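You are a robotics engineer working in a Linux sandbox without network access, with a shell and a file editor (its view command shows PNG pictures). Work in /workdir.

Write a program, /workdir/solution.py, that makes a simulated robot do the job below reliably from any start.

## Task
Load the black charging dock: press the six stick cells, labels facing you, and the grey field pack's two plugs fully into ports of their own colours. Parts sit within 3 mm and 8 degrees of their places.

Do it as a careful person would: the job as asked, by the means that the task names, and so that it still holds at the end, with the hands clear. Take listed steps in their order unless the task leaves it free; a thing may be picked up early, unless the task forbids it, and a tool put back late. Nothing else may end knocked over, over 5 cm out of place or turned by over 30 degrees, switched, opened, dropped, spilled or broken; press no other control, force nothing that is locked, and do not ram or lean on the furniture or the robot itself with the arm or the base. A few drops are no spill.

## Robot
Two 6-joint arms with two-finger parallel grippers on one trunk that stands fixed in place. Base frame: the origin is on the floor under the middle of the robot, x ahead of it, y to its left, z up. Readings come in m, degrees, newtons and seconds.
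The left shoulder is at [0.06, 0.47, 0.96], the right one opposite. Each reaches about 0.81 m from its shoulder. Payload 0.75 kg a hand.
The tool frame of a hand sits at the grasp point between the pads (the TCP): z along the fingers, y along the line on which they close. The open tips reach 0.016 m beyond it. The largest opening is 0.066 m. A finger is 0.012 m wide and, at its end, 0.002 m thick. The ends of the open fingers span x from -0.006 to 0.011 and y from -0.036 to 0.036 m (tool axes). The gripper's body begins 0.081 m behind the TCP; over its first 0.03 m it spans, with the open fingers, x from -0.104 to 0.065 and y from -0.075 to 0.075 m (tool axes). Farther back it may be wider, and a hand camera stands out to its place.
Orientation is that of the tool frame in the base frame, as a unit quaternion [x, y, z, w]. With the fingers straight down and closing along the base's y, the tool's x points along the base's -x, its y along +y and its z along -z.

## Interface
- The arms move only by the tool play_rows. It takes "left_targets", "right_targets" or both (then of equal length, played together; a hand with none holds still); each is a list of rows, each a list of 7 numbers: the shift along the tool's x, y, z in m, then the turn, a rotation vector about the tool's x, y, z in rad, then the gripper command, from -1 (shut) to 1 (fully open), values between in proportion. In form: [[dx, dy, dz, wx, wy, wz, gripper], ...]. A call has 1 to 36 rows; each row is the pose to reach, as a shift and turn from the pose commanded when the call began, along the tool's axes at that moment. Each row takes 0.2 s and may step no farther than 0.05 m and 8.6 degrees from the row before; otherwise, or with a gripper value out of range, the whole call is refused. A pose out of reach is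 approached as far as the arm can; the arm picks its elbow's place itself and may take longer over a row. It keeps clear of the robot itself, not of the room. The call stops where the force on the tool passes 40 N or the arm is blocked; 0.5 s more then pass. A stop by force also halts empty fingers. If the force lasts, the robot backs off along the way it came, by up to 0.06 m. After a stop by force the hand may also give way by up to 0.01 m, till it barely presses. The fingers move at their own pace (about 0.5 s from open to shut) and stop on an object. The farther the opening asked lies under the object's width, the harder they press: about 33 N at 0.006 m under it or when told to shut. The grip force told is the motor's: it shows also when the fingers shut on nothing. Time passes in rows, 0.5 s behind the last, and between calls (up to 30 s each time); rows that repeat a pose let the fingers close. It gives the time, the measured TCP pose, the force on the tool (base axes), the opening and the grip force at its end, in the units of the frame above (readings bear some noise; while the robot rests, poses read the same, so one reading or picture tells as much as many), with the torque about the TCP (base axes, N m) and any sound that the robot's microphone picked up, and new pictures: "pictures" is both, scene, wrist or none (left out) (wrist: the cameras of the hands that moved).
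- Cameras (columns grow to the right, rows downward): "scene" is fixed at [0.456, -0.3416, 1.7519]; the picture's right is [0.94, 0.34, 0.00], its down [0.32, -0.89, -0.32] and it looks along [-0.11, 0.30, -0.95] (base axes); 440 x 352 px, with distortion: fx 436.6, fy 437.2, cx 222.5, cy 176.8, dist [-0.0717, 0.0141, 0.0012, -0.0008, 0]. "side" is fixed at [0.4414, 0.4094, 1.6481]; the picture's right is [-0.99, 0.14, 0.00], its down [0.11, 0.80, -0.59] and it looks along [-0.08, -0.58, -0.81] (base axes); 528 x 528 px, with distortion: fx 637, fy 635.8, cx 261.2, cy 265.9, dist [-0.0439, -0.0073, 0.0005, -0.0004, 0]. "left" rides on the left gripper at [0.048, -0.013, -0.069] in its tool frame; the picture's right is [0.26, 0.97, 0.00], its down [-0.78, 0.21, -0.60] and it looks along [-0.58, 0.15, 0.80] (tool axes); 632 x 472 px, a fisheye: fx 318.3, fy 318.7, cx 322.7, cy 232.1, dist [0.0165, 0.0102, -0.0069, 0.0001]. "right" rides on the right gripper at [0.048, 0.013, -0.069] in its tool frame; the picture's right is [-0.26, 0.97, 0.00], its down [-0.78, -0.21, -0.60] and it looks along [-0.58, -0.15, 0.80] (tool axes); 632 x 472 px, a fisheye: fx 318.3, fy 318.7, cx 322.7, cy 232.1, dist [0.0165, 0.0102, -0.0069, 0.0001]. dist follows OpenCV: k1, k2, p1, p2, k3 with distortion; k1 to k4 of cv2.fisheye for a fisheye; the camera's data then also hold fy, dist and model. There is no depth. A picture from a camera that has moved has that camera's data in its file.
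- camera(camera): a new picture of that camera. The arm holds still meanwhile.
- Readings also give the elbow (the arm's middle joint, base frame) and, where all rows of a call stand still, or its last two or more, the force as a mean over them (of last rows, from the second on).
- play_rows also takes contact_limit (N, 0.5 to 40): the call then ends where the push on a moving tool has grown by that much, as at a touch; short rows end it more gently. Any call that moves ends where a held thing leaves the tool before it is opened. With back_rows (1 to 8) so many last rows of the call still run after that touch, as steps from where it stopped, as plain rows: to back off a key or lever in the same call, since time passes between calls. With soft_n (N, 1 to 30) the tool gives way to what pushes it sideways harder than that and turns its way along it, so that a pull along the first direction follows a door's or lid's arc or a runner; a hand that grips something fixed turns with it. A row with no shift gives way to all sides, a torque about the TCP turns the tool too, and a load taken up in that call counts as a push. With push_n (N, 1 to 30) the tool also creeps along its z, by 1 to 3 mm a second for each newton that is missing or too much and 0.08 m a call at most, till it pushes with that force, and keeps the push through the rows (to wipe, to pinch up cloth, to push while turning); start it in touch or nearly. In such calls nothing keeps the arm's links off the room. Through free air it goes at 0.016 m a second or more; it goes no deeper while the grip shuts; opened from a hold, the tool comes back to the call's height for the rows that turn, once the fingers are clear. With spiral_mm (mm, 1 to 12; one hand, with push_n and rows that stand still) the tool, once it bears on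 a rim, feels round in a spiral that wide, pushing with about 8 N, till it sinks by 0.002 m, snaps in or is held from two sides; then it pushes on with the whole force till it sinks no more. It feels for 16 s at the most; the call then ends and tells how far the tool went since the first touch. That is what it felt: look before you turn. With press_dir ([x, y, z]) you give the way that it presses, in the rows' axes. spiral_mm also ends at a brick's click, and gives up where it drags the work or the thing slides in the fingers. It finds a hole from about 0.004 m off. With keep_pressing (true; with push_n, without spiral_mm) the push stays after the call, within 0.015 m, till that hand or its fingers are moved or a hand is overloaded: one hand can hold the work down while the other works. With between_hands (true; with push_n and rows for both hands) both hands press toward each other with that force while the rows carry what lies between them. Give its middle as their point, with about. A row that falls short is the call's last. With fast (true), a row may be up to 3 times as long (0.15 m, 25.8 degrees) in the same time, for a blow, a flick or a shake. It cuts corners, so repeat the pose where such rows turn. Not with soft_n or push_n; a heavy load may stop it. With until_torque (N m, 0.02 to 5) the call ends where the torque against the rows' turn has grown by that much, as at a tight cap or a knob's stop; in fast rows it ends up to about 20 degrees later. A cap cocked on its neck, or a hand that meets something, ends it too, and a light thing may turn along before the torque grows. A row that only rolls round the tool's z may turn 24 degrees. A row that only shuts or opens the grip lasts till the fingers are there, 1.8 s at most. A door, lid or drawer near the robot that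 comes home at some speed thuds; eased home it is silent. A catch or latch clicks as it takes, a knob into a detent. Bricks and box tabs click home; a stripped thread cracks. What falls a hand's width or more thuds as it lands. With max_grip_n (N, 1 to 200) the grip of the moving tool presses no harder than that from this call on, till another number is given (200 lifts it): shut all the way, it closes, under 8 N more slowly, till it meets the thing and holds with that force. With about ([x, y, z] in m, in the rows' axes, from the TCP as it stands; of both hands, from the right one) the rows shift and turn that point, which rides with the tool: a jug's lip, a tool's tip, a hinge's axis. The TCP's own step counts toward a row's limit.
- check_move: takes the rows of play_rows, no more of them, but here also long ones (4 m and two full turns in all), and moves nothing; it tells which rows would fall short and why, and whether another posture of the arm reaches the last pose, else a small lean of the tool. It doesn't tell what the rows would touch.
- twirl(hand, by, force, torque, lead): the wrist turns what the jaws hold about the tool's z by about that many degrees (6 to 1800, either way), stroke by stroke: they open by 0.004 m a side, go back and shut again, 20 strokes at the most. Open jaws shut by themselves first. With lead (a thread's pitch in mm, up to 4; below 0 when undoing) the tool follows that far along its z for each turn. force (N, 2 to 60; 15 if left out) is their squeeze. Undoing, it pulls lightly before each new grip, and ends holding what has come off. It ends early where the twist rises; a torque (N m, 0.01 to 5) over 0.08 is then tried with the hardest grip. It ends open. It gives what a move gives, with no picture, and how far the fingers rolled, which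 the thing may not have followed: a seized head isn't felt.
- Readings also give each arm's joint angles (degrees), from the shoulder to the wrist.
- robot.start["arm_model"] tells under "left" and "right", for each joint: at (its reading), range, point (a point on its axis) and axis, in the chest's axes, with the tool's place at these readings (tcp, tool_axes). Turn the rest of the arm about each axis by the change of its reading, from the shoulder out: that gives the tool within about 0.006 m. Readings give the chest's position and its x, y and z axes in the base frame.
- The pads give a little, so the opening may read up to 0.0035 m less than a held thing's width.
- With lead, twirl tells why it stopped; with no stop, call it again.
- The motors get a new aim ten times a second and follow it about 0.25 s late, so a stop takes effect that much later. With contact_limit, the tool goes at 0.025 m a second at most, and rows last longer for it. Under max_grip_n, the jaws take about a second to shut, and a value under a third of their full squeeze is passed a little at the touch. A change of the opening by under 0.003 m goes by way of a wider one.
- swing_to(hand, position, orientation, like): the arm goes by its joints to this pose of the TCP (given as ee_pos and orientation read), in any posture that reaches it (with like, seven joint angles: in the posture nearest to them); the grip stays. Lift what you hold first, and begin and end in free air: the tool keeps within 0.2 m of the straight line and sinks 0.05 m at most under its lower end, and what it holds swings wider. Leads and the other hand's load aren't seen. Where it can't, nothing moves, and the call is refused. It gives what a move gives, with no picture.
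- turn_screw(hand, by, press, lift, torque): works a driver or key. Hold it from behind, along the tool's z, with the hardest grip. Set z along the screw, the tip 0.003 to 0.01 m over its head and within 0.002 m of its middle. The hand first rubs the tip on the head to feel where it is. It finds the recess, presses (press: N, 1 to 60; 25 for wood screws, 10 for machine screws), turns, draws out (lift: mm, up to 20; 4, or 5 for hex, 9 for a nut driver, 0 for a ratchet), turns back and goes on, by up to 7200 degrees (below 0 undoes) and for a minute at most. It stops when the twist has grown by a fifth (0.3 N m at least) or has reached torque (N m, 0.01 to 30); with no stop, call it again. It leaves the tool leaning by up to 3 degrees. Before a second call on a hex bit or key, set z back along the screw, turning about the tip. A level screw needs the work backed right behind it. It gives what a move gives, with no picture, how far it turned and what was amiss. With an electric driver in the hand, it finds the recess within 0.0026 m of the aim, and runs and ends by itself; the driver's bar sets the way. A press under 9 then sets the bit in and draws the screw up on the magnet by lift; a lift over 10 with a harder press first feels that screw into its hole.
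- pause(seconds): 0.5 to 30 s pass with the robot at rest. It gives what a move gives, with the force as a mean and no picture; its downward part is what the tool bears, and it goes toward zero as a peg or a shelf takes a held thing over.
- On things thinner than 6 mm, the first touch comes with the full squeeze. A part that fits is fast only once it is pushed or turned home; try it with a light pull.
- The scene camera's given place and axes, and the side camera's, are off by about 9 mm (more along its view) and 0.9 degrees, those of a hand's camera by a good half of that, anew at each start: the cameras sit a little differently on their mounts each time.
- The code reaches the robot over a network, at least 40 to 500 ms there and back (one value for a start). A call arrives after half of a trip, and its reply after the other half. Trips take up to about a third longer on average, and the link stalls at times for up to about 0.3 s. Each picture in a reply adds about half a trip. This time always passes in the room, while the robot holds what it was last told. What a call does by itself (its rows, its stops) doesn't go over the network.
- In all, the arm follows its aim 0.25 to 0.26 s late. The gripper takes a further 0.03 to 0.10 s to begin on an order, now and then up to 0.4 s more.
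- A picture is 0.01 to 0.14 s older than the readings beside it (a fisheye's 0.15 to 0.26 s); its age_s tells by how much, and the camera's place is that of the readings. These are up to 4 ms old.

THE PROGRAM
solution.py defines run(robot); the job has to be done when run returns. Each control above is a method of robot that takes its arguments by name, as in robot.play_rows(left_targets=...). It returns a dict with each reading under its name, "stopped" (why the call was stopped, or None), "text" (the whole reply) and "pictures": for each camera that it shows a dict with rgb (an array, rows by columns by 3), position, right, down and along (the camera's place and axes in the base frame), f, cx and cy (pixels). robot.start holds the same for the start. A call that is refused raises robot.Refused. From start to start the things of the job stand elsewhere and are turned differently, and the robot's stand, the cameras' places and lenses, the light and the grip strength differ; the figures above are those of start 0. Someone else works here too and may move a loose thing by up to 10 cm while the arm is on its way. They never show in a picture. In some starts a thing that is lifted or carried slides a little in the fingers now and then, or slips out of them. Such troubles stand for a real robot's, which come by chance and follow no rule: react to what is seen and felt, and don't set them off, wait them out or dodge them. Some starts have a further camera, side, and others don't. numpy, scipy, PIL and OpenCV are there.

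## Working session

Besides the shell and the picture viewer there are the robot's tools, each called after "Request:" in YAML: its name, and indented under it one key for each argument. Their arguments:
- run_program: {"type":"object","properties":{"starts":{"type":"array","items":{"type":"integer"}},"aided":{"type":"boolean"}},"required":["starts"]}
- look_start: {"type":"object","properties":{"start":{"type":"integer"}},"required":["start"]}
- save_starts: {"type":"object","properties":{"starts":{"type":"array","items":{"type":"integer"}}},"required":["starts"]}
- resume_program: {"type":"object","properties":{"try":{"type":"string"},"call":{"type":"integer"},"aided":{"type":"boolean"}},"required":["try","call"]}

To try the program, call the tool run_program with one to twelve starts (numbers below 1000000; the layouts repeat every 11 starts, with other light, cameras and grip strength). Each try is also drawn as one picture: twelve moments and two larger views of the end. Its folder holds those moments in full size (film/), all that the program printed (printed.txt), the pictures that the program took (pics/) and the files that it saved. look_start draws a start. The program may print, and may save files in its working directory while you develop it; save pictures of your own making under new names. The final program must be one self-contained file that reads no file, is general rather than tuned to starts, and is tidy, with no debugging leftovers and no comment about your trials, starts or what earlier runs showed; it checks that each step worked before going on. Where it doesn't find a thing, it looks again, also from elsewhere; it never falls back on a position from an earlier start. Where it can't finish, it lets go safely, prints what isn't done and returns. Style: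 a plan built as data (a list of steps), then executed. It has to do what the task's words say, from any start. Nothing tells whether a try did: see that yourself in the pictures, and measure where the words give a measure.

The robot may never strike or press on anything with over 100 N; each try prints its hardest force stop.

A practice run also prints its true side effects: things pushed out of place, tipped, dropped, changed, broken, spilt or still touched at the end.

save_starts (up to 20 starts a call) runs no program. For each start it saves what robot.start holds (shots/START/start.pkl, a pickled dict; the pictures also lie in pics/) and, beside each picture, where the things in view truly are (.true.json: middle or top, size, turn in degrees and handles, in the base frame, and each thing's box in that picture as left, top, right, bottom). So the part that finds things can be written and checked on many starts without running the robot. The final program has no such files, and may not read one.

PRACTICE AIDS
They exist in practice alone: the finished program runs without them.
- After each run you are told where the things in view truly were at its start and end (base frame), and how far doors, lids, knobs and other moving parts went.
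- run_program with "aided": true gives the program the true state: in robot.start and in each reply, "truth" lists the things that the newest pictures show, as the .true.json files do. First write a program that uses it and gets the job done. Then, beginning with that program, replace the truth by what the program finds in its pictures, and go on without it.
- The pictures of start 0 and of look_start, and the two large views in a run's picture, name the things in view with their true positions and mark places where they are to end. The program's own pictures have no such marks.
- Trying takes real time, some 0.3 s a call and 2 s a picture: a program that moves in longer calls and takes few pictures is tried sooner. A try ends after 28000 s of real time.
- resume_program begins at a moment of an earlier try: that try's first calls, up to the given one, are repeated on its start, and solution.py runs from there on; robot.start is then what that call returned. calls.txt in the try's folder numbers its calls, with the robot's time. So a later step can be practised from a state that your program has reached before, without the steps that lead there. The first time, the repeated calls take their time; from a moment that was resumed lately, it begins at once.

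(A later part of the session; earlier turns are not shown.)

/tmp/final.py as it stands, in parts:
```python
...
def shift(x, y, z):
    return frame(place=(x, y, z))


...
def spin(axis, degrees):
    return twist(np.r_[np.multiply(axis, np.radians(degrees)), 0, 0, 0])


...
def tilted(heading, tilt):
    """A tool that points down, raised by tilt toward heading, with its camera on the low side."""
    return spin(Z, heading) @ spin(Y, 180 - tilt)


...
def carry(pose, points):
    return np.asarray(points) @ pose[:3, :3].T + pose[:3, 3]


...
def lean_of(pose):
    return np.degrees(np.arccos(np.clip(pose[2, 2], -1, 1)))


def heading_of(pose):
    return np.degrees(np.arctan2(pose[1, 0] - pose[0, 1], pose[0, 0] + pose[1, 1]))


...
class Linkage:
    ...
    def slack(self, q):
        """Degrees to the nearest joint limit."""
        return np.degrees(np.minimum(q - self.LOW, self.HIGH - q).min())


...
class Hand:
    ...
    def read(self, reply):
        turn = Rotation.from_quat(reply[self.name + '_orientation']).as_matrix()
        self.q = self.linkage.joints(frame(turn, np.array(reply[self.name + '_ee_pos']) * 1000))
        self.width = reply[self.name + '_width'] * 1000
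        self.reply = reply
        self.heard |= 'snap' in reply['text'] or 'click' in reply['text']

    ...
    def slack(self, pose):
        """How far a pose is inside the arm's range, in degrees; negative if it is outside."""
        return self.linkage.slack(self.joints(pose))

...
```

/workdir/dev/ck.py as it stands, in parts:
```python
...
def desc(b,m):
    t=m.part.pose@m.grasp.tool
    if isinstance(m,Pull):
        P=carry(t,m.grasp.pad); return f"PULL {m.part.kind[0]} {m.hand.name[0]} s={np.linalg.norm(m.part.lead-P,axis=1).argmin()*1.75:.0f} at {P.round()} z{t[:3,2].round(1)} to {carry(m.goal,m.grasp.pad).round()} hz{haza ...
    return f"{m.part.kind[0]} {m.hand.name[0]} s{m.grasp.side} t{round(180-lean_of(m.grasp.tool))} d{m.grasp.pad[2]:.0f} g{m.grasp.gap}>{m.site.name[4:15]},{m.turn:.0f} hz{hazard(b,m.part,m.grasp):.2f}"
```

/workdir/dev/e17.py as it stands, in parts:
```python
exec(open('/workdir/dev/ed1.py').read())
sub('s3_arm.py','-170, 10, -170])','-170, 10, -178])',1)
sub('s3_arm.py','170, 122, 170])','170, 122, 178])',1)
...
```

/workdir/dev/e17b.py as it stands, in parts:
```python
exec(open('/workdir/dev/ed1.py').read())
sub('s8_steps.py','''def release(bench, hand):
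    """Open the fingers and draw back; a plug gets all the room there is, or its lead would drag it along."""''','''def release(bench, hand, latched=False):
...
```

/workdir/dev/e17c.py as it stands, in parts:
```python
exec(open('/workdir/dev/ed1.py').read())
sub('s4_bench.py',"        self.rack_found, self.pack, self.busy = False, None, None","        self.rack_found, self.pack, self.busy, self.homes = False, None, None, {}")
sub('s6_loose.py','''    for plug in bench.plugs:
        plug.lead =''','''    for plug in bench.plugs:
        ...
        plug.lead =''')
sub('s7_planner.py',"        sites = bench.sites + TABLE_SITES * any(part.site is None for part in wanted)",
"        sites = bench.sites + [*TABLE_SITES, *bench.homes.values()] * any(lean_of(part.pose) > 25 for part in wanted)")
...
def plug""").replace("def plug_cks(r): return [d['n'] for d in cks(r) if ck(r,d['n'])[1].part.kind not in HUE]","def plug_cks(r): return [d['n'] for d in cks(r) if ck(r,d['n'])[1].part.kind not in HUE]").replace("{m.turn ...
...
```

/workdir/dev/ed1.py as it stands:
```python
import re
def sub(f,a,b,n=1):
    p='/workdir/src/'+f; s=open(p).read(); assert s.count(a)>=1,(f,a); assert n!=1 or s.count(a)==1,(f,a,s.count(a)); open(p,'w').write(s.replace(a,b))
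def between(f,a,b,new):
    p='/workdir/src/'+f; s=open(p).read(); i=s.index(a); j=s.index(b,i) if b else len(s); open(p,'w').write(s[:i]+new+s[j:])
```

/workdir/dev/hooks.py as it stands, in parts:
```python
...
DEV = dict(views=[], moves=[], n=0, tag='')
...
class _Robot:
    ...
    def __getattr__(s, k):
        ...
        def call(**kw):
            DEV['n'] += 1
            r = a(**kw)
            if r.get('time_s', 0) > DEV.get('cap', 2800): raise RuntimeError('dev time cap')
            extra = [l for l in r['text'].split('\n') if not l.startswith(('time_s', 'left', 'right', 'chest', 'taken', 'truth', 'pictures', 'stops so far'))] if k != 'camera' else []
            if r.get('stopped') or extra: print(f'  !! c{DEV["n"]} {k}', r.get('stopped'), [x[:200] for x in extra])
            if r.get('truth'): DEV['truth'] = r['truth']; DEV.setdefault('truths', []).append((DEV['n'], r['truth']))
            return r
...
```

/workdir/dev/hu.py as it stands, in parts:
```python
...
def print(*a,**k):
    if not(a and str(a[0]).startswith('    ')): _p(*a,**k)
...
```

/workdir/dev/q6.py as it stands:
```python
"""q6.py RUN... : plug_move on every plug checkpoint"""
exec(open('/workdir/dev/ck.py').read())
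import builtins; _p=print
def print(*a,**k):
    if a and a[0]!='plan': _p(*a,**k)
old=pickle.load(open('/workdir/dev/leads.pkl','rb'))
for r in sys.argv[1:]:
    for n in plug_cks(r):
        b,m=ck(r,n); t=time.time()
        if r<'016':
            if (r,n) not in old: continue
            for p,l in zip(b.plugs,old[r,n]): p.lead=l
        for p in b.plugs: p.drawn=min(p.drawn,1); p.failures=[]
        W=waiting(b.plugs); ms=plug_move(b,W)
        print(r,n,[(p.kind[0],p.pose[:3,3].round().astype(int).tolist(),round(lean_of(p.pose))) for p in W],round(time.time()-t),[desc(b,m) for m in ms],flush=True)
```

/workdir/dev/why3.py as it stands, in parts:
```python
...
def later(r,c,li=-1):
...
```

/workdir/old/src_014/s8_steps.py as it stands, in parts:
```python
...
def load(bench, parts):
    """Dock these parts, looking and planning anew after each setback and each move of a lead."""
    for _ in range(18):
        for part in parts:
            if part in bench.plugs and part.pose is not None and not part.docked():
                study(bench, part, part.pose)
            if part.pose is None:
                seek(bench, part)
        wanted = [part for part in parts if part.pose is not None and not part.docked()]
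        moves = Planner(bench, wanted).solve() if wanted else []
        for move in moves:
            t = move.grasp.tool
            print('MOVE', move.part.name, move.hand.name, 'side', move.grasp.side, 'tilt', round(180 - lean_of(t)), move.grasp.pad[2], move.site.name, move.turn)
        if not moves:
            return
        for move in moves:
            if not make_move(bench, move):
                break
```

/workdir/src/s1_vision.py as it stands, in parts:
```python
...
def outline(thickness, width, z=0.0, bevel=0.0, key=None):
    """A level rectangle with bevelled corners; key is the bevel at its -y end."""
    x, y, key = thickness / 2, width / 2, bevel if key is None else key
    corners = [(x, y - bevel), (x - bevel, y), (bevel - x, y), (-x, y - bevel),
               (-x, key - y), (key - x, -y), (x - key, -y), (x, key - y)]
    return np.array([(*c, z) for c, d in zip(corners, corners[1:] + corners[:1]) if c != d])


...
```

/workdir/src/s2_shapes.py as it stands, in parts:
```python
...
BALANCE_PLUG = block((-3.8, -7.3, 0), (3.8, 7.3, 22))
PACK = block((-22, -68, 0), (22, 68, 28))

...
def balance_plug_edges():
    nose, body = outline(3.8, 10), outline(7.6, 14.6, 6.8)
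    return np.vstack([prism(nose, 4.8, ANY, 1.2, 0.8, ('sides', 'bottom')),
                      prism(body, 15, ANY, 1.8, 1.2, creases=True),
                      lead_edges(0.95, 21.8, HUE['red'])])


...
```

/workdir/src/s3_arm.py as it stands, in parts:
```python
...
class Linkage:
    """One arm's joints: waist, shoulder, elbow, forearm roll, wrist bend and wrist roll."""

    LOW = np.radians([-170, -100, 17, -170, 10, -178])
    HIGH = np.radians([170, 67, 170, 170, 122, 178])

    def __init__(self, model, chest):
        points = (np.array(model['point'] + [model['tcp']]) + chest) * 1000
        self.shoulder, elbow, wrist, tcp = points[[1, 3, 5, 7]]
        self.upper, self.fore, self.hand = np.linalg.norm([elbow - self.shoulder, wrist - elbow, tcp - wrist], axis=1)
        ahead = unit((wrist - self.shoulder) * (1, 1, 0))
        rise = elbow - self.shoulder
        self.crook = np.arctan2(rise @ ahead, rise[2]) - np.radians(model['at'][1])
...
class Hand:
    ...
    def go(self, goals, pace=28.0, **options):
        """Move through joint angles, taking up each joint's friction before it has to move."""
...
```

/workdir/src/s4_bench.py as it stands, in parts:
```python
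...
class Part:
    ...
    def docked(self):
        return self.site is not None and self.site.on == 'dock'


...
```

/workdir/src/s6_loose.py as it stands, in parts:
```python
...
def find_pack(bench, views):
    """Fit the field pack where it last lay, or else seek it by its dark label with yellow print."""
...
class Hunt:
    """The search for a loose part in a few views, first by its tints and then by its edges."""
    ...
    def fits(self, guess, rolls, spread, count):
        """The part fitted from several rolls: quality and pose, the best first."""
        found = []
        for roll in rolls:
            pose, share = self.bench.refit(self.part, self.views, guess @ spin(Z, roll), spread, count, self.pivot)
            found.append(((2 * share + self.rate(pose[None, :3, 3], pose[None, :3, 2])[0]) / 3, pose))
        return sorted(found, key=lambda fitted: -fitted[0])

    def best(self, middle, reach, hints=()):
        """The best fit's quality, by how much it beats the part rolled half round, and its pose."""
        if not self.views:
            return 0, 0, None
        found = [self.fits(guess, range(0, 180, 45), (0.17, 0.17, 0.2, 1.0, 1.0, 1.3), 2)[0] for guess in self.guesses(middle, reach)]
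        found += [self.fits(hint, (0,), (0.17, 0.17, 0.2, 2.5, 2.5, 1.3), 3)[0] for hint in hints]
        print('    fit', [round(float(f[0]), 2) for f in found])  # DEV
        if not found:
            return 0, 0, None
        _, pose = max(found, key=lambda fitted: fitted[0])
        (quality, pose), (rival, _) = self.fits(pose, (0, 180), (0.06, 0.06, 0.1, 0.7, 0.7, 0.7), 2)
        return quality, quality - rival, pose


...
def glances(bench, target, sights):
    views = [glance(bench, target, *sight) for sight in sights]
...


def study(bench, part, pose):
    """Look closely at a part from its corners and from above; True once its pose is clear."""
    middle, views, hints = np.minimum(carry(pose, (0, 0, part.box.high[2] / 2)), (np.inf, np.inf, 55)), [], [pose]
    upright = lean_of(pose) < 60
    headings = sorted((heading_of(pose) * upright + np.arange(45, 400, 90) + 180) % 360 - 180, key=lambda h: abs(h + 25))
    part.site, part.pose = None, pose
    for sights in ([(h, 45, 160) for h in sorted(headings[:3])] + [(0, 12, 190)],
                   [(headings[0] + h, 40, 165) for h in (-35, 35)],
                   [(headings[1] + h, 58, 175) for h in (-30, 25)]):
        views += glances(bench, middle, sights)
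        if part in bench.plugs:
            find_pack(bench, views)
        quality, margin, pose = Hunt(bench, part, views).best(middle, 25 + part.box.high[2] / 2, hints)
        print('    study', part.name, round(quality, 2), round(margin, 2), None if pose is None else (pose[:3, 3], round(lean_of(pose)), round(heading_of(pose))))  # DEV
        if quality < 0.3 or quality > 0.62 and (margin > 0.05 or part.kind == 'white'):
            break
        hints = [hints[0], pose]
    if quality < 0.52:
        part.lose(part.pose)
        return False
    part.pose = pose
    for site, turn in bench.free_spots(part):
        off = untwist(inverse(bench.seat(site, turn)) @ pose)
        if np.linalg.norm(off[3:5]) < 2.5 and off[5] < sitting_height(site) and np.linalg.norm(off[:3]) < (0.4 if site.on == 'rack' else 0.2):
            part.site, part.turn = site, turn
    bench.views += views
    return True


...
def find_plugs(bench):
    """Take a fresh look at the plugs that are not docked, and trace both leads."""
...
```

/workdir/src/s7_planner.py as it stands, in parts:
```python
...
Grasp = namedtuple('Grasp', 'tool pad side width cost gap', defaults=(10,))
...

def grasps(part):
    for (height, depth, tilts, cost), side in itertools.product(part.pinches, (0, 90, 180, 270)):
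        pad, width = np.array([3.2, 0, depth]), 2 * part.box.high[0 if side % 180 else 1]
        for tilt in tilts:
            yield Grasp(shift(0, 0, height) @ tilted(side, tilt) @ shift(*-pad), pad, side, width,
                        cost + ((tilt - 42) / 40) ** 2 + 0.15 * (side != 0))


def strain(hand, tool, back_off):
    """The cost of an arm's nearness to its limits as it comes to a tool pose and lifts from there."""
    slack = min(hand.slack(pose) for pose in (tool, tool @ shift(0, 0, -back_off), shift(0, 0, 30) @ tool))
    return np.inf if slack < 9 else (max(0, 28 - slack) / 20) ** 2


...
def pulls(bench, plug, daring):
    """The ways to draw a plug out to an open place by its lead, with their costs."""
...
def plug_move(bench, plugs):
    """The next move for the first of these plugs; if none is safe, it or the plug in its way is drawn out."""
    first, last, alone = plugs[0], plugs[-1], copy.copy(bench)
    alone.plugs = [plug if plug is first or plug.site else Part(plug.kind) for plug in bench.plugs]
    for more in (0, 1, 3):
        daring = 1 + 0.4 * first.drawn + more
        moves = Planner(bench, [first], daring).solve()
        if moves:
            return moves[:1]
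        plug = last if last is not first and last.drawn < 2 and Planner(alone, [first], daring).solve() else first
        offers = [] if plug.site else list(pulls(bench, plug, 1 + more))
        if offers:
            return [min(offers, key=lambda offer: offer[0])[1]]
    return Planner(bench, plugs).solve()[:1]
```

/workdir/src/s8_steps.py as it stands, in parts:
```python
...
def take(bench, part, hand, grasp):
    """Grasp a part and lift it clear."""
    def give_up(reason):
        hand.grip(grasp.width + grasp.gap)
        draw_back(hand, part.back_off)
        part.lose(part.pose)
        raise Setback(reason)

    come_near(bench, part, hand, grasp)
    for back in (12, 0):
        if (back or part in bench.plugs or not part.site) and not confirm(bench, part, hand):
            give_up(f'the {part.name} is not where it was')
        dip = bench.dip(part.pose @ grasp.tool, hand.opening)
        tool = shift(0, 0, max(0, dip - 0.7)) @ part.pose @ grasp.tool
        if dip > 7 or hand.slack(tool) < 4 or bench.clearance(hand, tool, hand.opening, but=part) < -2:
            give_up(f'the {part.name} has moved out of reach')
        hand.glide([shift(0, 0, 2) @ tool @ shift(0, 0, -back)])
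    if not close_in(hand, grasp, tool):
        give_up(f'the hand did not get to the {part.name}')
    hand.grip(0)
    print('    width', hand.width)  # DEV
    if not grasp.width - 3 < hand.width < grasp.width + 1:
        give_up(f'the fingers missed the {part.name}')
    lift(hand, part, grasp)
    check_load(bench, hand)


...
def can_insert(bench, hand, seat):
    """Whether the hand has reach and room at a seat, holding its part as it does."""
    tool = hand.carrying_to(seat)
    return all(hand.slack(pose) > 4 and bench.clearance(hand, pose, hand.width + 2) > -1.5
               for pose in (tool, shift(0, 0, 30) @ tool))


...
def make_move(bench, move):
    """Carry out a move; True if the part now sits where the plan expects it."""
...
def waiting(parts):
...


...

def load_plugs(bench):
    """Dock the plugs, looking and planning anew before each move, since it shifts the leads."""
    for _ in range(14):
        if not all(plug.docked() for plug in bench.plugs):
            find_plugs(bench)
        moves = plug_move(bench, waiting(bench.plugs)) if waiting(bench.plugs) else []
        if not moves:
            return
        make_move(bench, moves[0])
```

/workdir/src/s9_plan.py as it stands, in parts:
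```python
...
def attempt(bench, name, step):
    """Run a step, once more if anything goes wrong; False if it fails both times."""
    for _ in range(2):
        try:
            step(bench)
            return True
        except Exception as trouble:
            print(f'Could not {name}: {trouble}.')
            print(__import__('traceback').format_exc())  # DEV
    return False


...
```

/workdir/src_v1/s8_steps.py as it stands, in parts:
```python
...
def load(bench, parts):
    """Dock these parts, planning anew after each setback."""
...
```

```bash
cd /workdir; python3 - <<'E'
import pickle
s=pickle.load(open('shots/0/start.pkl','rb')); print(s['arm_model']['left']['range'])
E
cat > /tmp/e3.py <<'E'
exec(open('/workdir/dev/ed1.py').read())
f='s6_loose.py'
sub(f,'''        _, pose = max(found, key=lambda fitted: fitted[0])
''','''        quality, pose = max(found, key=lambda fitted: fitted[0])
        if self.part.kind == 'white':       # it looks much the same end for end
            other_end = pose @ shift(0, 0, BALANCE_PLUG.high[2] + BALANCE_NOSE) @ spin(Y, 180)
            _, pose = max((quality, pose), *self.fits(other_end, (0,), (0.17, 0.17, 0.2, 1.5, 1.5, 1.3), 3),
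                          key=lambda fitted: fitted[0])
''')
sub('s2_shapes.py',"PACK = block","BALANCE_NOSE = 6.8\nPACK = block")
sub('s2_shapes.py',"outline(7.6, 14.6, 6.8)","outline(7.6, 14.6, BALANCE_NOSE)")
between(f,"def study(","    if quality < 0.52:",'''def study(bench, part, pose):
    """Look closely at a part from its corners and from above; True once its pose is clear."""
    half, views, hints = part.box.high[2] / 2, [], [pose]
    corners = heading_of(pose) * (lean_of(pose) < 60) + np.arange(45, 400, 90)
    headings = sorted((corners + 180) % 360 - 180, key=lambda h: abs(h + 25))
    part.site, part.pose = None, pose
    for reach, sights in ((25, [(h, 45, 160) for h in sorted(headings[:3])] + [(0, 12, 190)]),
                          (40, [(headings[0] + h, 40, 165) for h in (-35, 35)]),
                          (40, [(headings[1] + h, 58, 175) for h in (-30, 25)])):
        middle = np.minimum(carry(pose, (0, 0, half)), (np.inf, np.inf, 55))
        views += glances(bench, middle, sights)
        if part in bench.plugs:
            find_pack(bench, views)
        quality, margin, pose = Hunt(bench, part, views).best(middle, reach + half, hints)
        print('    study', part.name, round(quality, 2), round(margin, 2), None if pose is None else (pose[:3, 3], round(lean_of(pose)), round(heading_of(pose))))  # DEV
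        if quality < 0.3 or quality > 0.62 and (margin > 0.05 or part.kind == 'white'):
            break
        hints = [hints[0], pose]
''')
f='s7_planner.py'
sub(f,"return np.inf if slack < 9 else (max(0, 28 - slack) / 20) ** 2","return np.inf if slack < 6 else (max(0, 28 - slack) / 20) ** 2 + 1.5 * max(0, 9 - slack)")
sub(f,"        offers = [] if plug.site else list(pulls(bench, plug, 1 + more))\n","        offers = [] if plug.site and more < 3 else list(pulls(bench, plug, 1 + more))\n")
f='s8_steps.py'
sub(f,"hand.slack(pose) > 4 and bench.clearance","hand.slack(pose) > 2 and bench.clearance")
sub(f,"hand.slack(tool) < 4 or","hand.slack(tool) < 2 or")
sub(f,"for _ in range(14):","for _ in range(18):")
E
python3 /tmp/e3.py; cat > /tmp/h.py <<'E'
exec(open('/workdir/dev/why3.py').read().split("\nif __name__")[0])
b=later('018_start55',501); print([desc(b,m) for m in plug_move(b,[b.plugs[1]])])
print([(round(c,1),desc(b,m)) for c,m in sorted(pulls(b,b.plugs[1],4),key=lambda o:o[0])[:3]])
E
python3 /tmp/h.py | sed 's/np.float64//g'
```

```text
[[-175.0, 175.0], [-104.0, 70.0], [0.0, 0.0], [2.0, 178.0], [-175.0, 175.0], [-105.0, 126.0], [-175.0, 175.0]]
plan 2 10.09
['w l s180 t45 d10 g24>white port,180 hz0.56']
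[((2.2), 'PULL w l s=84 at [-158.  230.   60.] z[ 0.2 -0.4 -0.9] to [-119.  297.   43.] hz0.00'), ((2.4), 'PULL w l s=88 at [-160.  232.   58.] z[ 0.2 -0.4 -0.9] to [-115.  296.   42.] hz0.00'), ((2.5), 'PULL w l s=80 at [-157.  227.   62.] z[ 0.1 -0.5 -0.9] to [-122.  298.   45.] hz0.02')]
```

```bash
cd /workdir; cat > /tmp/e4.py <<'E'
exec(open('/workdir/dev/ed1.py').read())
sub('s3_arm.py',"10, -178])","10, -177])"); sub('s3_arm.py',"122, 178])","122, 177])")
f='s7_planner.py'
between(f,"def grasps(part):","def strain",'''def grasps(part):
    """All grasps of a part; the squarer the fingers come to a lying part, the deeper the table lets them go."""
    for (height, depth, tilts, cost), side in itertools.product(part.pinches, (0, 90, 180, 270)):
        width = 2 * part.box.high[0 if side % 180 else 1]
        for tilt in tilts:
            pad = np.array([3.2, 0, depth - np.interp(abs(tilt - 90), (0, 20, 30), (2.7, 1.4, 0))])
            yield Grasp(shift(0, 0, height) @ tilted(side, tilt) @ shift(*-pad), pad, side, width,
                        cost + ((tilt - 42) / 40) ** 2 + 0.15 * (side != 0))


''')
f='s8_steps.py'
between(f,"def load_plugs(bench):",None,'''def load_plugs(bench):
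    """Dock the plugs, looking and planning anew before each move, since it shifts the leads."""
    vain_looks = 0
    for _ in range(18):
        if all(plug.docked() for plug in bench.plugs) or vain_looks == 3:
            return
        find_plugs(bench)
        moves = plug_move(bench, waiting(bench.plugs)) if waiting(bench.plugs) else []
        if moves:
            make_move(bench, moves[0])
        else:
            vain_looks += 1
''')
E
python3 /tmp/e4.py; sed -i "s/DEV.get('cap', 2800)/DEV.get('cap', 3300)/" dev/hooks.py; sed -i "s/print(__import__('traceback').format_exc())  # DEV/print('    ', __import__('traceback').format_exc())  # DEV/" src/s9_plan.py; timeout 550 python3 dev/q6.py 018_start58 018_start59 017_start53 017_start54 2>&1 | cut -c1-150
```

```text
018_start58 364 [('y', [-96, 240, -1], 0), ('w', [-95, 274, -1], 1)] 1 ['y r s0 t25 d10 g10>wide spare ,0 hz0.00']
018_start58 424 [('y', [-136, 182, 20], 21), ('w', [-94, 273, 1], 11)] 1 ['y r s0 t55 d10 g10>yellow port,0 hz0.00']
018_start58 527 [('w', [-96, 231, 3], 56)] 6 ['PULL w l s=60 at [-77. 254.  27.] z[ 0.5 -0.  -0.9] to [-128.  343.   35.] hz0.19']
018_start58 576 [('w', [-117, 259, 3], 93)] 8 ['w l s180 t62 d15 g10>narrow spar,180 hz0.93']
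018_start58 730 [('w', [-145, 217, 40], 147)] 4 ['w l s180 t110 d14 g10>table,0 hz1.24']
018_start58 767 [('w', [-157, 203, 16], 125)] 4 ['w l s0 t110 d14 g6>table,180 hz0.02']
018_start58 812 [('w', [-158, 328, 2], 88)] 4 ['w l s180 t90 d12 g10>table,0 hz0.00']
018_start58 862 [('w', [-160, 319, 8], 103)] 6 ['w l s180 t110 d14 g6>table,0 hz1.10']
018_start58 911 [('w', [-168, 317, 4], 90)] 9 ['w l s180 t55 d15 g10>narrow spar,180 hz0.90']
018_start59 318 [('y', [-97, 240, 0], 5), ('w', [-97, 273, -1], 1)] 3 ['y l s0 t45 d10 g10>yellow port,0 hz0.00']
018_start59 465 [('w', [-91, 252, 2], 65)] 6 ['w l s180 t55 d10 g10>white port,180 hz0.67']
018_start59 488 [('w', [-102, 260, 3], 88)] 6 ['w l s0 t90 d12 g10>table,180 hz0.59']
018_start59 522 [('w', [-95, 263, 4], 90)] 6 ['w l s180 t90 d12 g10>table,0 hz0.49']
018_start59 558 [('w', [-167, 331, 1], 67)] 21 ['w l s0 t55 d10 g10>white port,0 hz0.47']
017_start53 316 [('y', [-96, 240, 0], 0), ('w', [-47, 180, 0], 1)] 3 ['y l s0 t30 d10 g10>wide spare ,0 hz0.83']
017_start53 367 [('y', [-137, 182, 19], 16), ('w', [-47, 180, 0], 0)] 1 ['y r s0 t55 d10 g10>yellow port,0 hz0.00']
017_start53 481 [('w', [-47, 172, 4], 62)] 11 ['PULL w l s=49 at [-59. 135.  16.] z[ 0.4 -0.3 -0.9] to [-176.  298.   35.] hz0.00']
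017_start53 537 [('w', [-148, 271, 12], 111)] 6 ['w l s0 t90 d12 g10>table,180 hz1.11']
017_start53 565 [('w', [-139, 262, 6], 96)] 12 ['PULL w l s=52 at [-161.  248.   25.] z[-0.1 -0.2 -1. ] to [-166.  314.   35.] hz0.01']
017_start53 597 [('w', [-151, 296, 1], 71)] 12 ['w l s0 t55 d10 g10>white port,0 hz0.42']
017_start53 633 [('w', [-149, 316, 3], 75)] 9 ['w r s0 t45 d15 g10>white port,0 hz1.24']
017_start54 309 [('y', [-97, 241, 0], 1), ('w', [-97, 274, -1], 2)] 14 ['PULL w l s=14 at [-97. 273.  36.] z[-0.4 -0.7 -0.6] to [-170.  349.   39.] hz
017_start54 381 [('y', [-84, 244, 2], 23), ('w', [-131, 330, 1], 78)] 2 ['y l s0 t15 d10 g10>wide spare ,0 hz0.00']
017_start54 439 [('y', [-136, 182, 17], 0), ('w', [-131, 330, 1], 78)] 1 ['y r s0 t55 d10 g10>yellow port,0 hz0.00']
017_start54 494 [('w', [-121, 311, 2], 78)] 4 ['w l s0 t90 d12 g10>table,180 hz0.00']
017_start54 530 [('w', [-178, 310, 5], 91)] 9 ['w l s0 t55 d15 g10>white port,0 hz0.00']
```

```bash
cd /workdir; ls; ls src old; wc -l src/*.py; cat mk.sh mkfinal.sh; cat dev/x5.py | head -50
```

```text
dev
mk.sh
mkfinal.sh
mont.py
old
pics
runs
shots
solution.py
src
src_v1
start0
v
old:
src_012
src_014
src_016
src_017
src_017b

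src:
s0_geometry.py
s1_vision.py
s2_shapes.py
s3_arm.py
s4_bench.py
s5_survey.py
s6_loose.py
s7_planner.py
s8_steps.py
s9_plan.py
   132 src/s0_geometry.py
   310 src/s1_vision.py
   164 src/s2_shapes.py
   246 src/s3_arm.py
   250 src/s4_bench.py
   144 src/s5_survey.py
   218 src/s6_loose.py
   228 src/s7_planner.py
   331 src/s8_steps.py
    81 src/s9_plan.py
  2104 total
#!/bin/sh
# mk.sh [experiment file] : development build
cd /workdir; cat src/s*.py $1 dev/hooks.py > solution.py; python3 -c "import solution"
#!/bin/sh
cd /workdir; cat src/s*.py | grep -v '# DEV$' > ${1:-solution.py}; python3 -m py_compile ${1:-solution.py}


_full_run = run
def run(robot):
    if 'arm_model' in robot.start and robot.start['time_s'] < 1:
        return _full_run(robot)
    bench, move = restore(robot)
    if move.part in bench.cells:
        make_move(bench, move)
        dock_cells(bench)
    dock_plugs(bench)
    clear_hands(bench)
    print('open:', [p.name for p in bench.cells + bench.plugs if not p.docked()])
```

```bash
cd /workdir; cp -r src old/src_019; ./mk.sh dev/x5.py; cat src/s0_geometry.py src/s1_vision.py
```

```text
"""Load the charging dock: six stick cells, then the field pack's two plugs.

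Lengths are in millimetres.  The bench frame lies on the table under the dock's first port,
with y along the row of ports and z up.  A part's frame lies at the end of its nose, with z
along the part, y across its width and x through its thickness; a cell's label faces -x.
"""
import copy
import functools
import heapq
import itertools
from collections import namedtuple

import cv2
import numpy as np
from scipy.spatial import cKDTree
from scipy.spatial.transform import Rotation


class Setback(Exception):
    """A step did not work out."""


# ---------------------------------------------------------------- geometry

X, Y, Z = np.eye(3)


def frame(rotation=np.eye(3), place=(0, 0, 0)):
    pose = np.eye(4)
    pose[:3, :3], pose[:3, 3] = rotation, place
    return pose


def shift(x, y, z):
    return frame(place=(x, y, z))


def twist(vector):
    """The pose made of a rotation vector and a shift."""
    return frame(cv2.Rodrigues(np.array(vector[:3], float))[0], vector[3:])


def untwist(pose):
    return np.r_[Rotation.from_matrix(pose[:3, :3]).as_rotvec(), pose[:3, 3]]


def spin(axis, degrees):
    return twist(np.r_[np.multiply(axis, np.radians(degrees)), 0, 0, 0])


def level(x, y, z, yaw):
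    return twist((0, 0, yaw, x, y, z))


def tilted(heading, tilt):
    """A tool that points down, raised by tilt toward heading, with its camera on the low side."""
    return spin(Z, heading) @ spin(Y, 180 - tilt)


def inverse(pose):
    return frame(pose[:3, :3].T, -pose[:3, 3] @ pose[:3, :3])


def carry(pose, points):
    return np.asarray(points) @ pose[:3, :3].T + pose[:3, 3]


def unit(vectors):
    return vectors / (np.linalg.norm(vectors, axis=-1, keepdims=True) + 1e-12)


def nearest_rotation(matrix):
    u, _, vt = np.linalg.svd(matrix)
    return u @ vt


def lean_of(pose):
    return np.degrees(np.arccos(np.clip(pose[2, 2], -1, 1)))


def heading_of(pose):
    return np.degrees(np.arctan2(pose[1, 0] - pose[0, 1], pose[0, 0] + pose[1, 1]))


def grid(*axes):
    return np.stack(np.meshgrid(*axes, indexing='ij'), -1).reshape(-1, len(axes))


def span(low, high, step):
    return np.linspace(low, high, max(2, int(np.ceil((high - low) / step)) + 1))


class Box(namedtuple('Box', 'pose low high')):
    def moved(self, pose):
        return Box(pose @ self.pose, self.low, self.high)

    def grown(self, margin):
        return Box(self.pose, np.subtract(self.low, margin), np.add(self.high, margin))

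    def distance(self, points):
        local = carry(inverse(self.pose), points)
        out = np.maximum(self.low - local, local - self.high)
        return np.linalg.norm(np.maximum(out, 0), axis=1) + np.minimum(out.max(1), 0)

    def entry(self, eye, points):
        """What share of the way from the eye to each point lies before the box; inf for a miss."""
        start, ends = carry(inverse(self.pose), eye), carry(inverse(self.pose), points)
        rays = ends - start + 1e-9
        a, b = (self.low - start) / rays, (self.high - start) / rays
        enter, leave = np.minimum(a, b).max(1), np.maximum(a, b).min(1)
        return np.where((enter < leave) & (leave > 0), enter, np.inf)

    def skin(self, step):
        points = grid(*[span(a, b, step) for a, b in zip(self.low, self.high)])
        outer = (np.isclose(points, self.low) | np.isclose(points, self.high)).any(1)
        return carry(self.pose, points[outer])


def block(low, high):
    return Box(np.eye(4), np.array(low, float), np.array(high, float))


def gaps(points, boxes, far=40.0):
    """The least distance from the points to each box, up to far."""
    found = []
    for box in boxes:
        middle = carry(box.pose, np.add(box.low, box.high) / 2)
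        reach = np.abs(box.pose[:3, :3]) @ np.subtract(box.high, box.low) / 2 + far
        near = points[np.abs(points[:, 2] - middle[2]) < reach[2]]
        near = near[(np.abs(near[:, :2] - middle[:2]) < reach[:2]).all(1)]
        found.append(box.distance(near).min(initial=far))
    return np.array(found)


# ---------------------------------------------------------------- pictures and edge fitting

# An edge sample holds its point, tangent, outward direction, tone (the weights of red, green,
# blue and their maximum that are higher inside; all zero for any change of colour), two
# normals that must both face the camera, and the least cosine for the first of them.
POINT, TANGENT, OUTWARD, TONE = slice(0, 3), slice(3, 6), slice(6, 9), slice(9, 13)
FIRST, SECOND, SLANT = slice(13, 16), slice(16, 19), 19

ANY = np.zeros(4)
LIGHT = np.array([0.33, 0.34, 0.33, 0])
GREEN = np.array([0, 1.0, 0, 0])
VIVID = np.array([0, 0, 0, 1.0])
WOOD = np.array([1.5, 0.8, -2.6, 0])
YELLOW = np.array([0.48, 0.48, -1.2, 0])
HUE = {'red': np.array([1.2, -1.2, 0, 0]), 'blue': np.array([-1.2, 0, 1.2, 0])}


def edge(a, b, outward, tone, step, trim, first, second, slant):
    a, b = np.array(a, float), np.array(b, float)
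    length = np.linalg.norm(b - a)
    if length < 2 * trim:
        return np.zeros((0, 20))
    along = span(trim, length - trim, step)
    rest = np.r_[unit(b - a), outward, tone, first, second, slant]
    return np.c_[a + np.outer(along, unit(b - a)), np.tile(rest, (len(along), 1))]


def marking(corners, normal, tone, step, trim):
    """The edges of a flat patch, its corners counter-clockwise about its normal."""
    corners = np.array(corners, float)
    return np.vstack([edge(a, b, unit(np.cross(b - a, normal)), tone, step, trim, normal, normal, 0.15)
                      for a, b in zip(corners, np.roll(corners, -1, 0))])


def ridge(a, b, one, other, tone, step, trim, crease):
    """The edge between two faces, wherever it shows as an outline or, if wanted, as a crease."""
    sights = [(one, -other), (other, -one)] + [(one, other)] * crease
    return np.vstack([edge(a, b, unit(one + other) if k < 2 else other - one, tone if k < 2 else ANY, step, trim, *normals, 0.0)
                      for k, normals in enumerate(sights)])


def seam(corners, tone, step):
    """The line round a prism below which it has a tone."""
    return np.vstack([edge(a, b, Z, tone, step, 1.2, *[unit(np.cross(b - a, Z))] * 2, 0.2)
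                      for a, b in zip(corners, np.roll(corners, -1, 0))])


def outline(thickness, width, z=0.0, bevel=0.0, key=None):
    """A level rectangle with bevelled corners; key is the bevel at its -y end."""
    x, y, key = thickness / 2, width / 2, bevel if key is None else key
    corners = [(x, y - bevel), (x - bevel, y), (bevel - x, y), (-x, y - bevel),
               (-x, key - y), (key - x, -y), (x - key, -y), (x, key - y)]
    return np.array([(*c, z) for c, d in zip(corners, corners[1:] + corners[:1]) if c != d])


def prism(base, height, tone, step, trim, parts=('sides', 'top', 'bottom'), creases=False):
    """The edges of an upright prism."""
    ends = np.roll(base, -1, 0)
    normals = unit(np.cross(ends - base, Z))
    found = []
    for a, b, normal, before in zip(base, ends, normals, np.roll(normals, 1, 0)):
        if 'sides' in parts:
            found.append(ridge(a, a + height * Z, normal, before, tone, step, trim, creases))
        if 'top' in parts:
            found.append(ridge(a + height * Z, b + height * Z, normal, Z, tone, step, trim, creases))
        if 'bottom' in parts:
            found.append(ridge(a, b, normal, -Z, tone, step, trim, False))
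    return np.vstack(found)


def moved_edges(pose, edges):
    edges = edges.copy()
    edges[:, POINT] = carry(pose, edges[:, POINT])
    for part in (TANGENT, OUTWARD, FIRST, SECOND):
        edges[:, part] = edges[:, part] @ pose[:3, :3].T
    return edges


def sample(image, pixels):
    flat = np.asarray(pixels, np.float32).reshape(-1, 2)
    padded = np.zeros((-(-max(len(flat), 1) // 1024) * 1024, 2), np.float32)
    padded[:len(flat)] = flat
    values = cv2.remap(image, padded.reshape(-1, 1024, 2), None, cv2.INTER_LINEAR,
                       borderMode=cv2.BORDER_REPLICATE)
    return values.reshape(len(padded), -1)[:len(flat)].reshape(*np.shape(pixels)[:-1], *image.shape[2:])


def contrast(inside, outside, tones):
    """How strongly pairs of colours differ in the way that the tones expect."""
    step = inside - outside
    signed = (step * tones).sum(-1)
    return np.where(tones.any(-1), signed, np.linalg.norm(step[..., :3], axis=-1) * 0.6)


class View:
    """A picture with its lens, the camera's pose and a mask of what the hand hides."""

    def __init__(self, picture):
        rgb = picture['rgb'].astype(np.float32)
        self.image = np.dstack([rgb, rgb.max(2)])
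        self.lens = {key: value for key, value in picture.items() if key != 'rgb'}
        axes = np.array([picture['right'], picture['down'], picture['along']], float).T
        self.pose = frame(nearest_rotation(axes), np.array(picture['position']) * 1000)
        self.rim = np.ones(rgb.shape[:2], np.uint8)
        self.rim[4:-4, 4:-4] = 0
        if picture.get('model') == 'fisheye':
            rows, columns = np.indices(self.rim.shape)
            self.rim[np.hypot(columns - picture['cx'], rows - picture['cy']) > 1.09 * picture['f']] = 1
        self.mask = self.rim.copy()

    def pixels(self, points):
        """Where points given in the camera's frame show."""
        lens = self.lens
        k = lens.get('dist', np.zeros(5))
        x, y, z = np.moveaxis(points, -1, 0)
        if lens.get('model') == 'fisheye':
            radius = np.hypot(x, y) + 1e-9
            angle = np.minimum(np.arctan2(radius, z), 1.5)
            s = angle ** 2
            gain = angle * (1 + s * (k[0] + s * (k[1] + s * (k[2] + s * k[3])))) / radius
            u, v = x * gain, y * gain
        else:
            x, y = np.clip(np.array([x, y]) / np.maximum(z, 1), -1.2, 1.2)
            s = x * x + y * y
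            gain = 1 + s * (k[0] + s * (k[1] + s * k[4]))
            u = x * gain + 2 * k[2] * x * y + k[3] * (s + 2 * x * x)
            v = y * gain + k[2] * (s + 2 * y * y) + 2 * k[3] * x * y
        return np.stack([lens['f'] * u + lens['cx'], lens.get('fy', lens['f']) * v + lens['cy']], -1)

    def project(self, points):
        return self.pixels(carry(inverse(self.pose), points))

    def shows(self, pixels):
        return sample(self.mask, pixels) == 0

    def cover(self, points):
        """Mask the hull of points given in the camera's frame."""
        hull = cv2.convexHull(np.round(self.pixels(points)).astype(np.int32))
        cv2.fillConvexPoly(self.mask, hull, 1)
        cv2.polylines(self.mask, [hull], True, 1, 5)

    def without(self, boxes):
        """A copy with these boxes masked."""
        view = copy.copy(self)
        view.mask = self.mask.copy()
        for box in boxes:
            view.cover(carry(inverse(self.pose), box.skin(15)))
        return view

    def visible(self, edges, pose):
        """The edges that show with their frame at pose in the camera's, their pixels and normals."""
        seen = moved_edges(pose, edges)
        points = seen[:, POINT]
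        pixels, back = self.pixels(points), unit(-points)
        tangents = self.pixels(points + 0.1 * seen[:, TANGENT]) - pixels
        normals = unit(tangents[:, ::-1] * (1, -1))
        outward = self.pixels(points + 0.1 * seen[:, OUTWARD]) - pixels
        normals *= np.sign((normals * outward).sum(1))[:, None]
        keep = (((back * seen[:, FIRST]).sum(1) > seen[:, SLANT]) & ((back * seen[:, SECOND]).sum(1) > 0)
                & self.shows(pixels))
        return edges[keep], pixels[keep], normals[keep]

    def match(self, edges, pose, radius):
        """Seek each visible edge across itself: points, pixels found, normals, and the number sought."""
        edges, pixels, normals = self.visible(edges, pose)
        offsets = np.arange(-radius - 1, radius + 1.01, 0.5)
        lines = pixels[:, None] + offsets[:, None] * normals[:, None]
        sideways = (normals[:, ::-1] * (1, -1))[:, None]
        profiles = sum(sample(self.image, lines + k * sideways) for k in (-1, 0, 1)) / 3
        slopes = contrast(profiles[:, :-2], profiles[:, 2:], edges[:, None, TONE])
        slopes /= profiles[..., 3].max(1, keepdims=True) + 15
        peaks = (slopes[:, 1:-1] >= slopes[:, :-2]) & (slopes[:, 1:-1] >= slopes[:, 2:])
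        worth = np.minimum(slopes[:, 1:-1], 0.25) * peaks * np.exp(-0.5 * (offsets[2:-2] / (radius + 0.5)) ** 2)
        rows, best = np.arange(len(edges)), worth.argmax(1) + 1
        a, b, c = (slopes[rows, best + k] for k in (-1, 0, 1))
        good = peaks[rows, best - 1] & (b > 0.045)
        found = offsets[best + 1] + 0.25 * (a - c) / np.minimum(a - 2 * b + c, -1e-6)
        return edges[good, POINT], (pixels + found[:, None] * normals)[good], normals[good], len(edges)


# A target ties edges to a view; place(x) is the pose of their frame in the camera's for the state x.
Target = namedtuple('Target', 'view edges place')
Fit = namedtuple('Fit', 'state spread hits sought')


def agreement(result):
    """The share of the edges sought that a fit found, marked down where they are few."""
    return result.hits.sum() / (result.sought.sum() + 8)


def slopes_of(function, x, spread):
    """The derivative of a function along the columns of spread."""
    here = function(x)
    return here, np.stack([(function(x + 0.01 * column) - here) * 100 for column in spread.T], -1)


def best_apart(scores, places, gap, count):
    """The indices of the best scores whose places lie a gap apart."""
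    order, kept = np.argsort(-scores), []
    while len(order) and len(kept) < count:
        kept.append(order[0])
        order = order[np.linalg.norm(places[order] - places[order[0]], axis=1) > gap]
    return kept


def search(targets, x, spread, count):
    """The states near x, within about three spreads, at which the edges agree best with the views."""
    seen = []
    for view, edges, place in targets:
        edges, _, normals = view.visible(edges, place(x))
        thin = slice(None, None, 1 + len(edges) // 150)
        seen += [(view, edges[thin], normals[thin], place)] * bool(len(edges))
    if sum(len(edges) for _, edges, _, _ in seen) < 12:
        return []
    pixels, slopes = slopes_of(lambda y: np.vstack([view.pixels(carry(place(y), edges[:, POINT]))
                                                    for view, edges, _, place in seen]), x, spread)
    _, sizes, ways = np.linalg.svd(slopes.reshape(-1, spread.shape[1]) / np.sqrt(len(pixels)), full_matrices=False)
    step, chance = 2.0, np.random.default_rng(0)
    while np.prod(2 * (3 * sizes // step) + 1) > 4000:
        step *= 1.1
    trials = grid(*[np.arange(-n, n + 1) * step / (size + 1e-9)
                    for size, n in zip(sizes[:6], 3 * sizes // step)]) @ ways[:6]
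    while True:
        scores, first, scale = -0.1 * (trials ** 2).sum(1), 0, max(step, 1.8)
        for view, edges, normals, _ in seen:
            image, rows = cv2.GaussianBlur(view.image, (0, 0), 0.45 * scale), slice(first, first + len(edges))
            spots = pixels[rows] + np.moveaxis(slopes[rows] @ trials.T, -1, 0)
            inside, outside = (sample(image, spots + k * scale * normals) for k in (-0.7, 0.7))
            brightness = np.maximum(inside[..., 3], outside[..., 3]) + 15
            scores += np.clip(contrast(inside, outside, edges[:, TONE]) / brightness, -0.3, 0.14 * scale ** 0.7).sum(1)
            first += len(edges)
        trials = trials[best_apart(scores, trials @ ways.T * sizes, 1.5 * scale, 12 if step > 1.5 else count)]
        if step <= 1.5:
            return [x + spread @ trial for trial in trials]
        step *= 0.6
        scatter = chance.normal(size=(80, len(sizes))) * np.minimum(0.7 * step / (sizes + 1e-9), 0.7) @ ways
        trials = (trials[:, None] + np.vstack([0 * ways[0], scatter])).reshape(-1, len(sizes))


def fit(targets, mean, spread, start, radii=(5, 3, 2, 2)):
    """Fit a state to the edges, given its prior mean and the root of its covariance."""
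    own = np.linalg.lstsq(spread, start - mean, rcond=None)[0]
    identity = np.eye(len(own))
    for radius in radii:
        matches = [view.match(edges, place(mean + spread @ own), radius) for view, edges, place in targets]

        def misses(x):
            return np.concatenate([((view.pixels(carry(place(x), points)) - found) * normals).sum(1)
                                   for (view, _, place), (points, found, normals, _) in zip(targets, matches)])

        miss, slopes = slopes_of(misses, mean + spread @ own, spread)
        for _ in range(5):
            weights = 0.3 / ((0.22 * radius) ** 2 + miss ** 2)
            normal = slopes.T @ (slopes * weights[:, None]) + identity
            change = -np.linalg.solve(normal, slopes.T @ (weights * miss) + own)
            own, miss = own + change, miss + slopes @ change
    close = np.split(np.abs(misses(mean + spread @ own)) < 0.9, np.cumsum([len(m[0]) for m in matches])[:-1])
    return Fit(mean + spread @ own, spread @ np.linalg.cholesky(np.linalg.inv(normal)),
               np.array([c.sum() for c in close]), np.array([m[3] for m in matches]))


def track(targets, mean, spread, start=None, count=3, roam=None):
    """Search, then fit from the best few places and keep the fit that most edges agree with."""
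    start = mean if start is None else start
    starts = [start] + search(targets, start, spread if roam is None else roam, count)
    return max((fit(targets, mean, spread, x) for x in starts), key=agreement)


def tints(image):
    """How much of each tint every pixel has, from 0 to 1; white is a little cooler than the table."""
    red, green, blue, top = np.moveaxis(image, -1, 0)
    total, light = top + 12, top / np.percentile(top, 80)
    redness, warmth = (red - np.maximum(green, blue)) / total, cv2.GaussianBlur((red - blue) / total, (0, 0), 0.8)
    table = np.nonzero(light[:240] > 0.6)
    coolness = np.median(warmth[table]) - warmth
    return {'white': np.clip(np.minimum(coolness - 0.01, 0.2 - coolness) / 0.05, 0, 1) * np.clip(light * 8 - 2, 0, 1),
            'rosy': np.clip((redness - np.median(redness[table]) - 0.08) / 0.12, 0, 1),
            'red': np.clip((redness - 0.2) / 0.2, 0, 1),
            'blue': np.clip(((blue - 0.7 * red - 0.3 * green) / total - 0.22) / 0.2, 0, 1),
            'yellow': np.clip(((np.minimum(red, 1.2 * green) - blue) / total - 0.42) / 0.15, 0, 1),
            'wood': np.clip(((np.minimum(red, 1.25 * green) - blue) / total - 0.15) / 0.12, 0, 1),
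            'bright': np.clip(light * 2.5 - 0.9, 0, 1),
            'dark': np.clip(3 - light * 7, 0, 1) * np.clip(2 - (top - image[..., :3].min(-1)) / total * 6, 0, 1)}


def find(view, probes, centre, reach, lifts, step=2.5, yaws=range(-30, 31, 2)):
    """Where a level pattern of (point, tint, weight) probes fits a view best: score, x, y, z, yaw."""
    maps = tints(view.image)
    maps['coloured'] = np.maximum(maps['red'], maps['blue'])
    border = int(max(np.hypot(*point[:2]) for point, _, _ in probes) / step) + 2
    xs, ys = (c + step * np.arange(-int(r / step) - border, int(r / step) + border + 1)
              for c, r in zip(centre, reach))
    size = len(xs) - 2 * border, len(ys) - 2 * border
    best = (-np.inf,)
    for lift in lifts:
        layers = {}
        for z, tint in {(point[2], tint) for point, tint, _ in probes}:
            pixels = view.project(grid(xs, ys, [centre[2] + lift + z])).reshape(len(xs), len(ys), 2)
            layers[z, tint] = np.where(view.shows(pixels), sample(maps[tint], pixels), np.float32(0.3))
        for yaw in np.radians(yaws):
            score = np.zeros(size, np.float32)
            spots = carry(level(0, 0, 0, yaw), [point for point, _, _ in probes])
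            for (i, j, _), (point, tint, weight) in zip(border + np.round(spots / step).astype(int), probes):
                score += weight * layers[point[2], tint][i:i + size[0], j:j + size[1]]
            score = cv2.GaussianBlur(score, (0, 0), 0.8)
            i, j = np.unravel_index(score.argmax(), size)
            best = max(best, (score[i, j], xs[i + border], ys[j + border], centre[2] + lift, yaw))
    return best[0] / sum(weight for _, _, weight in probes if weight > 0), np.array(best[1:])
```

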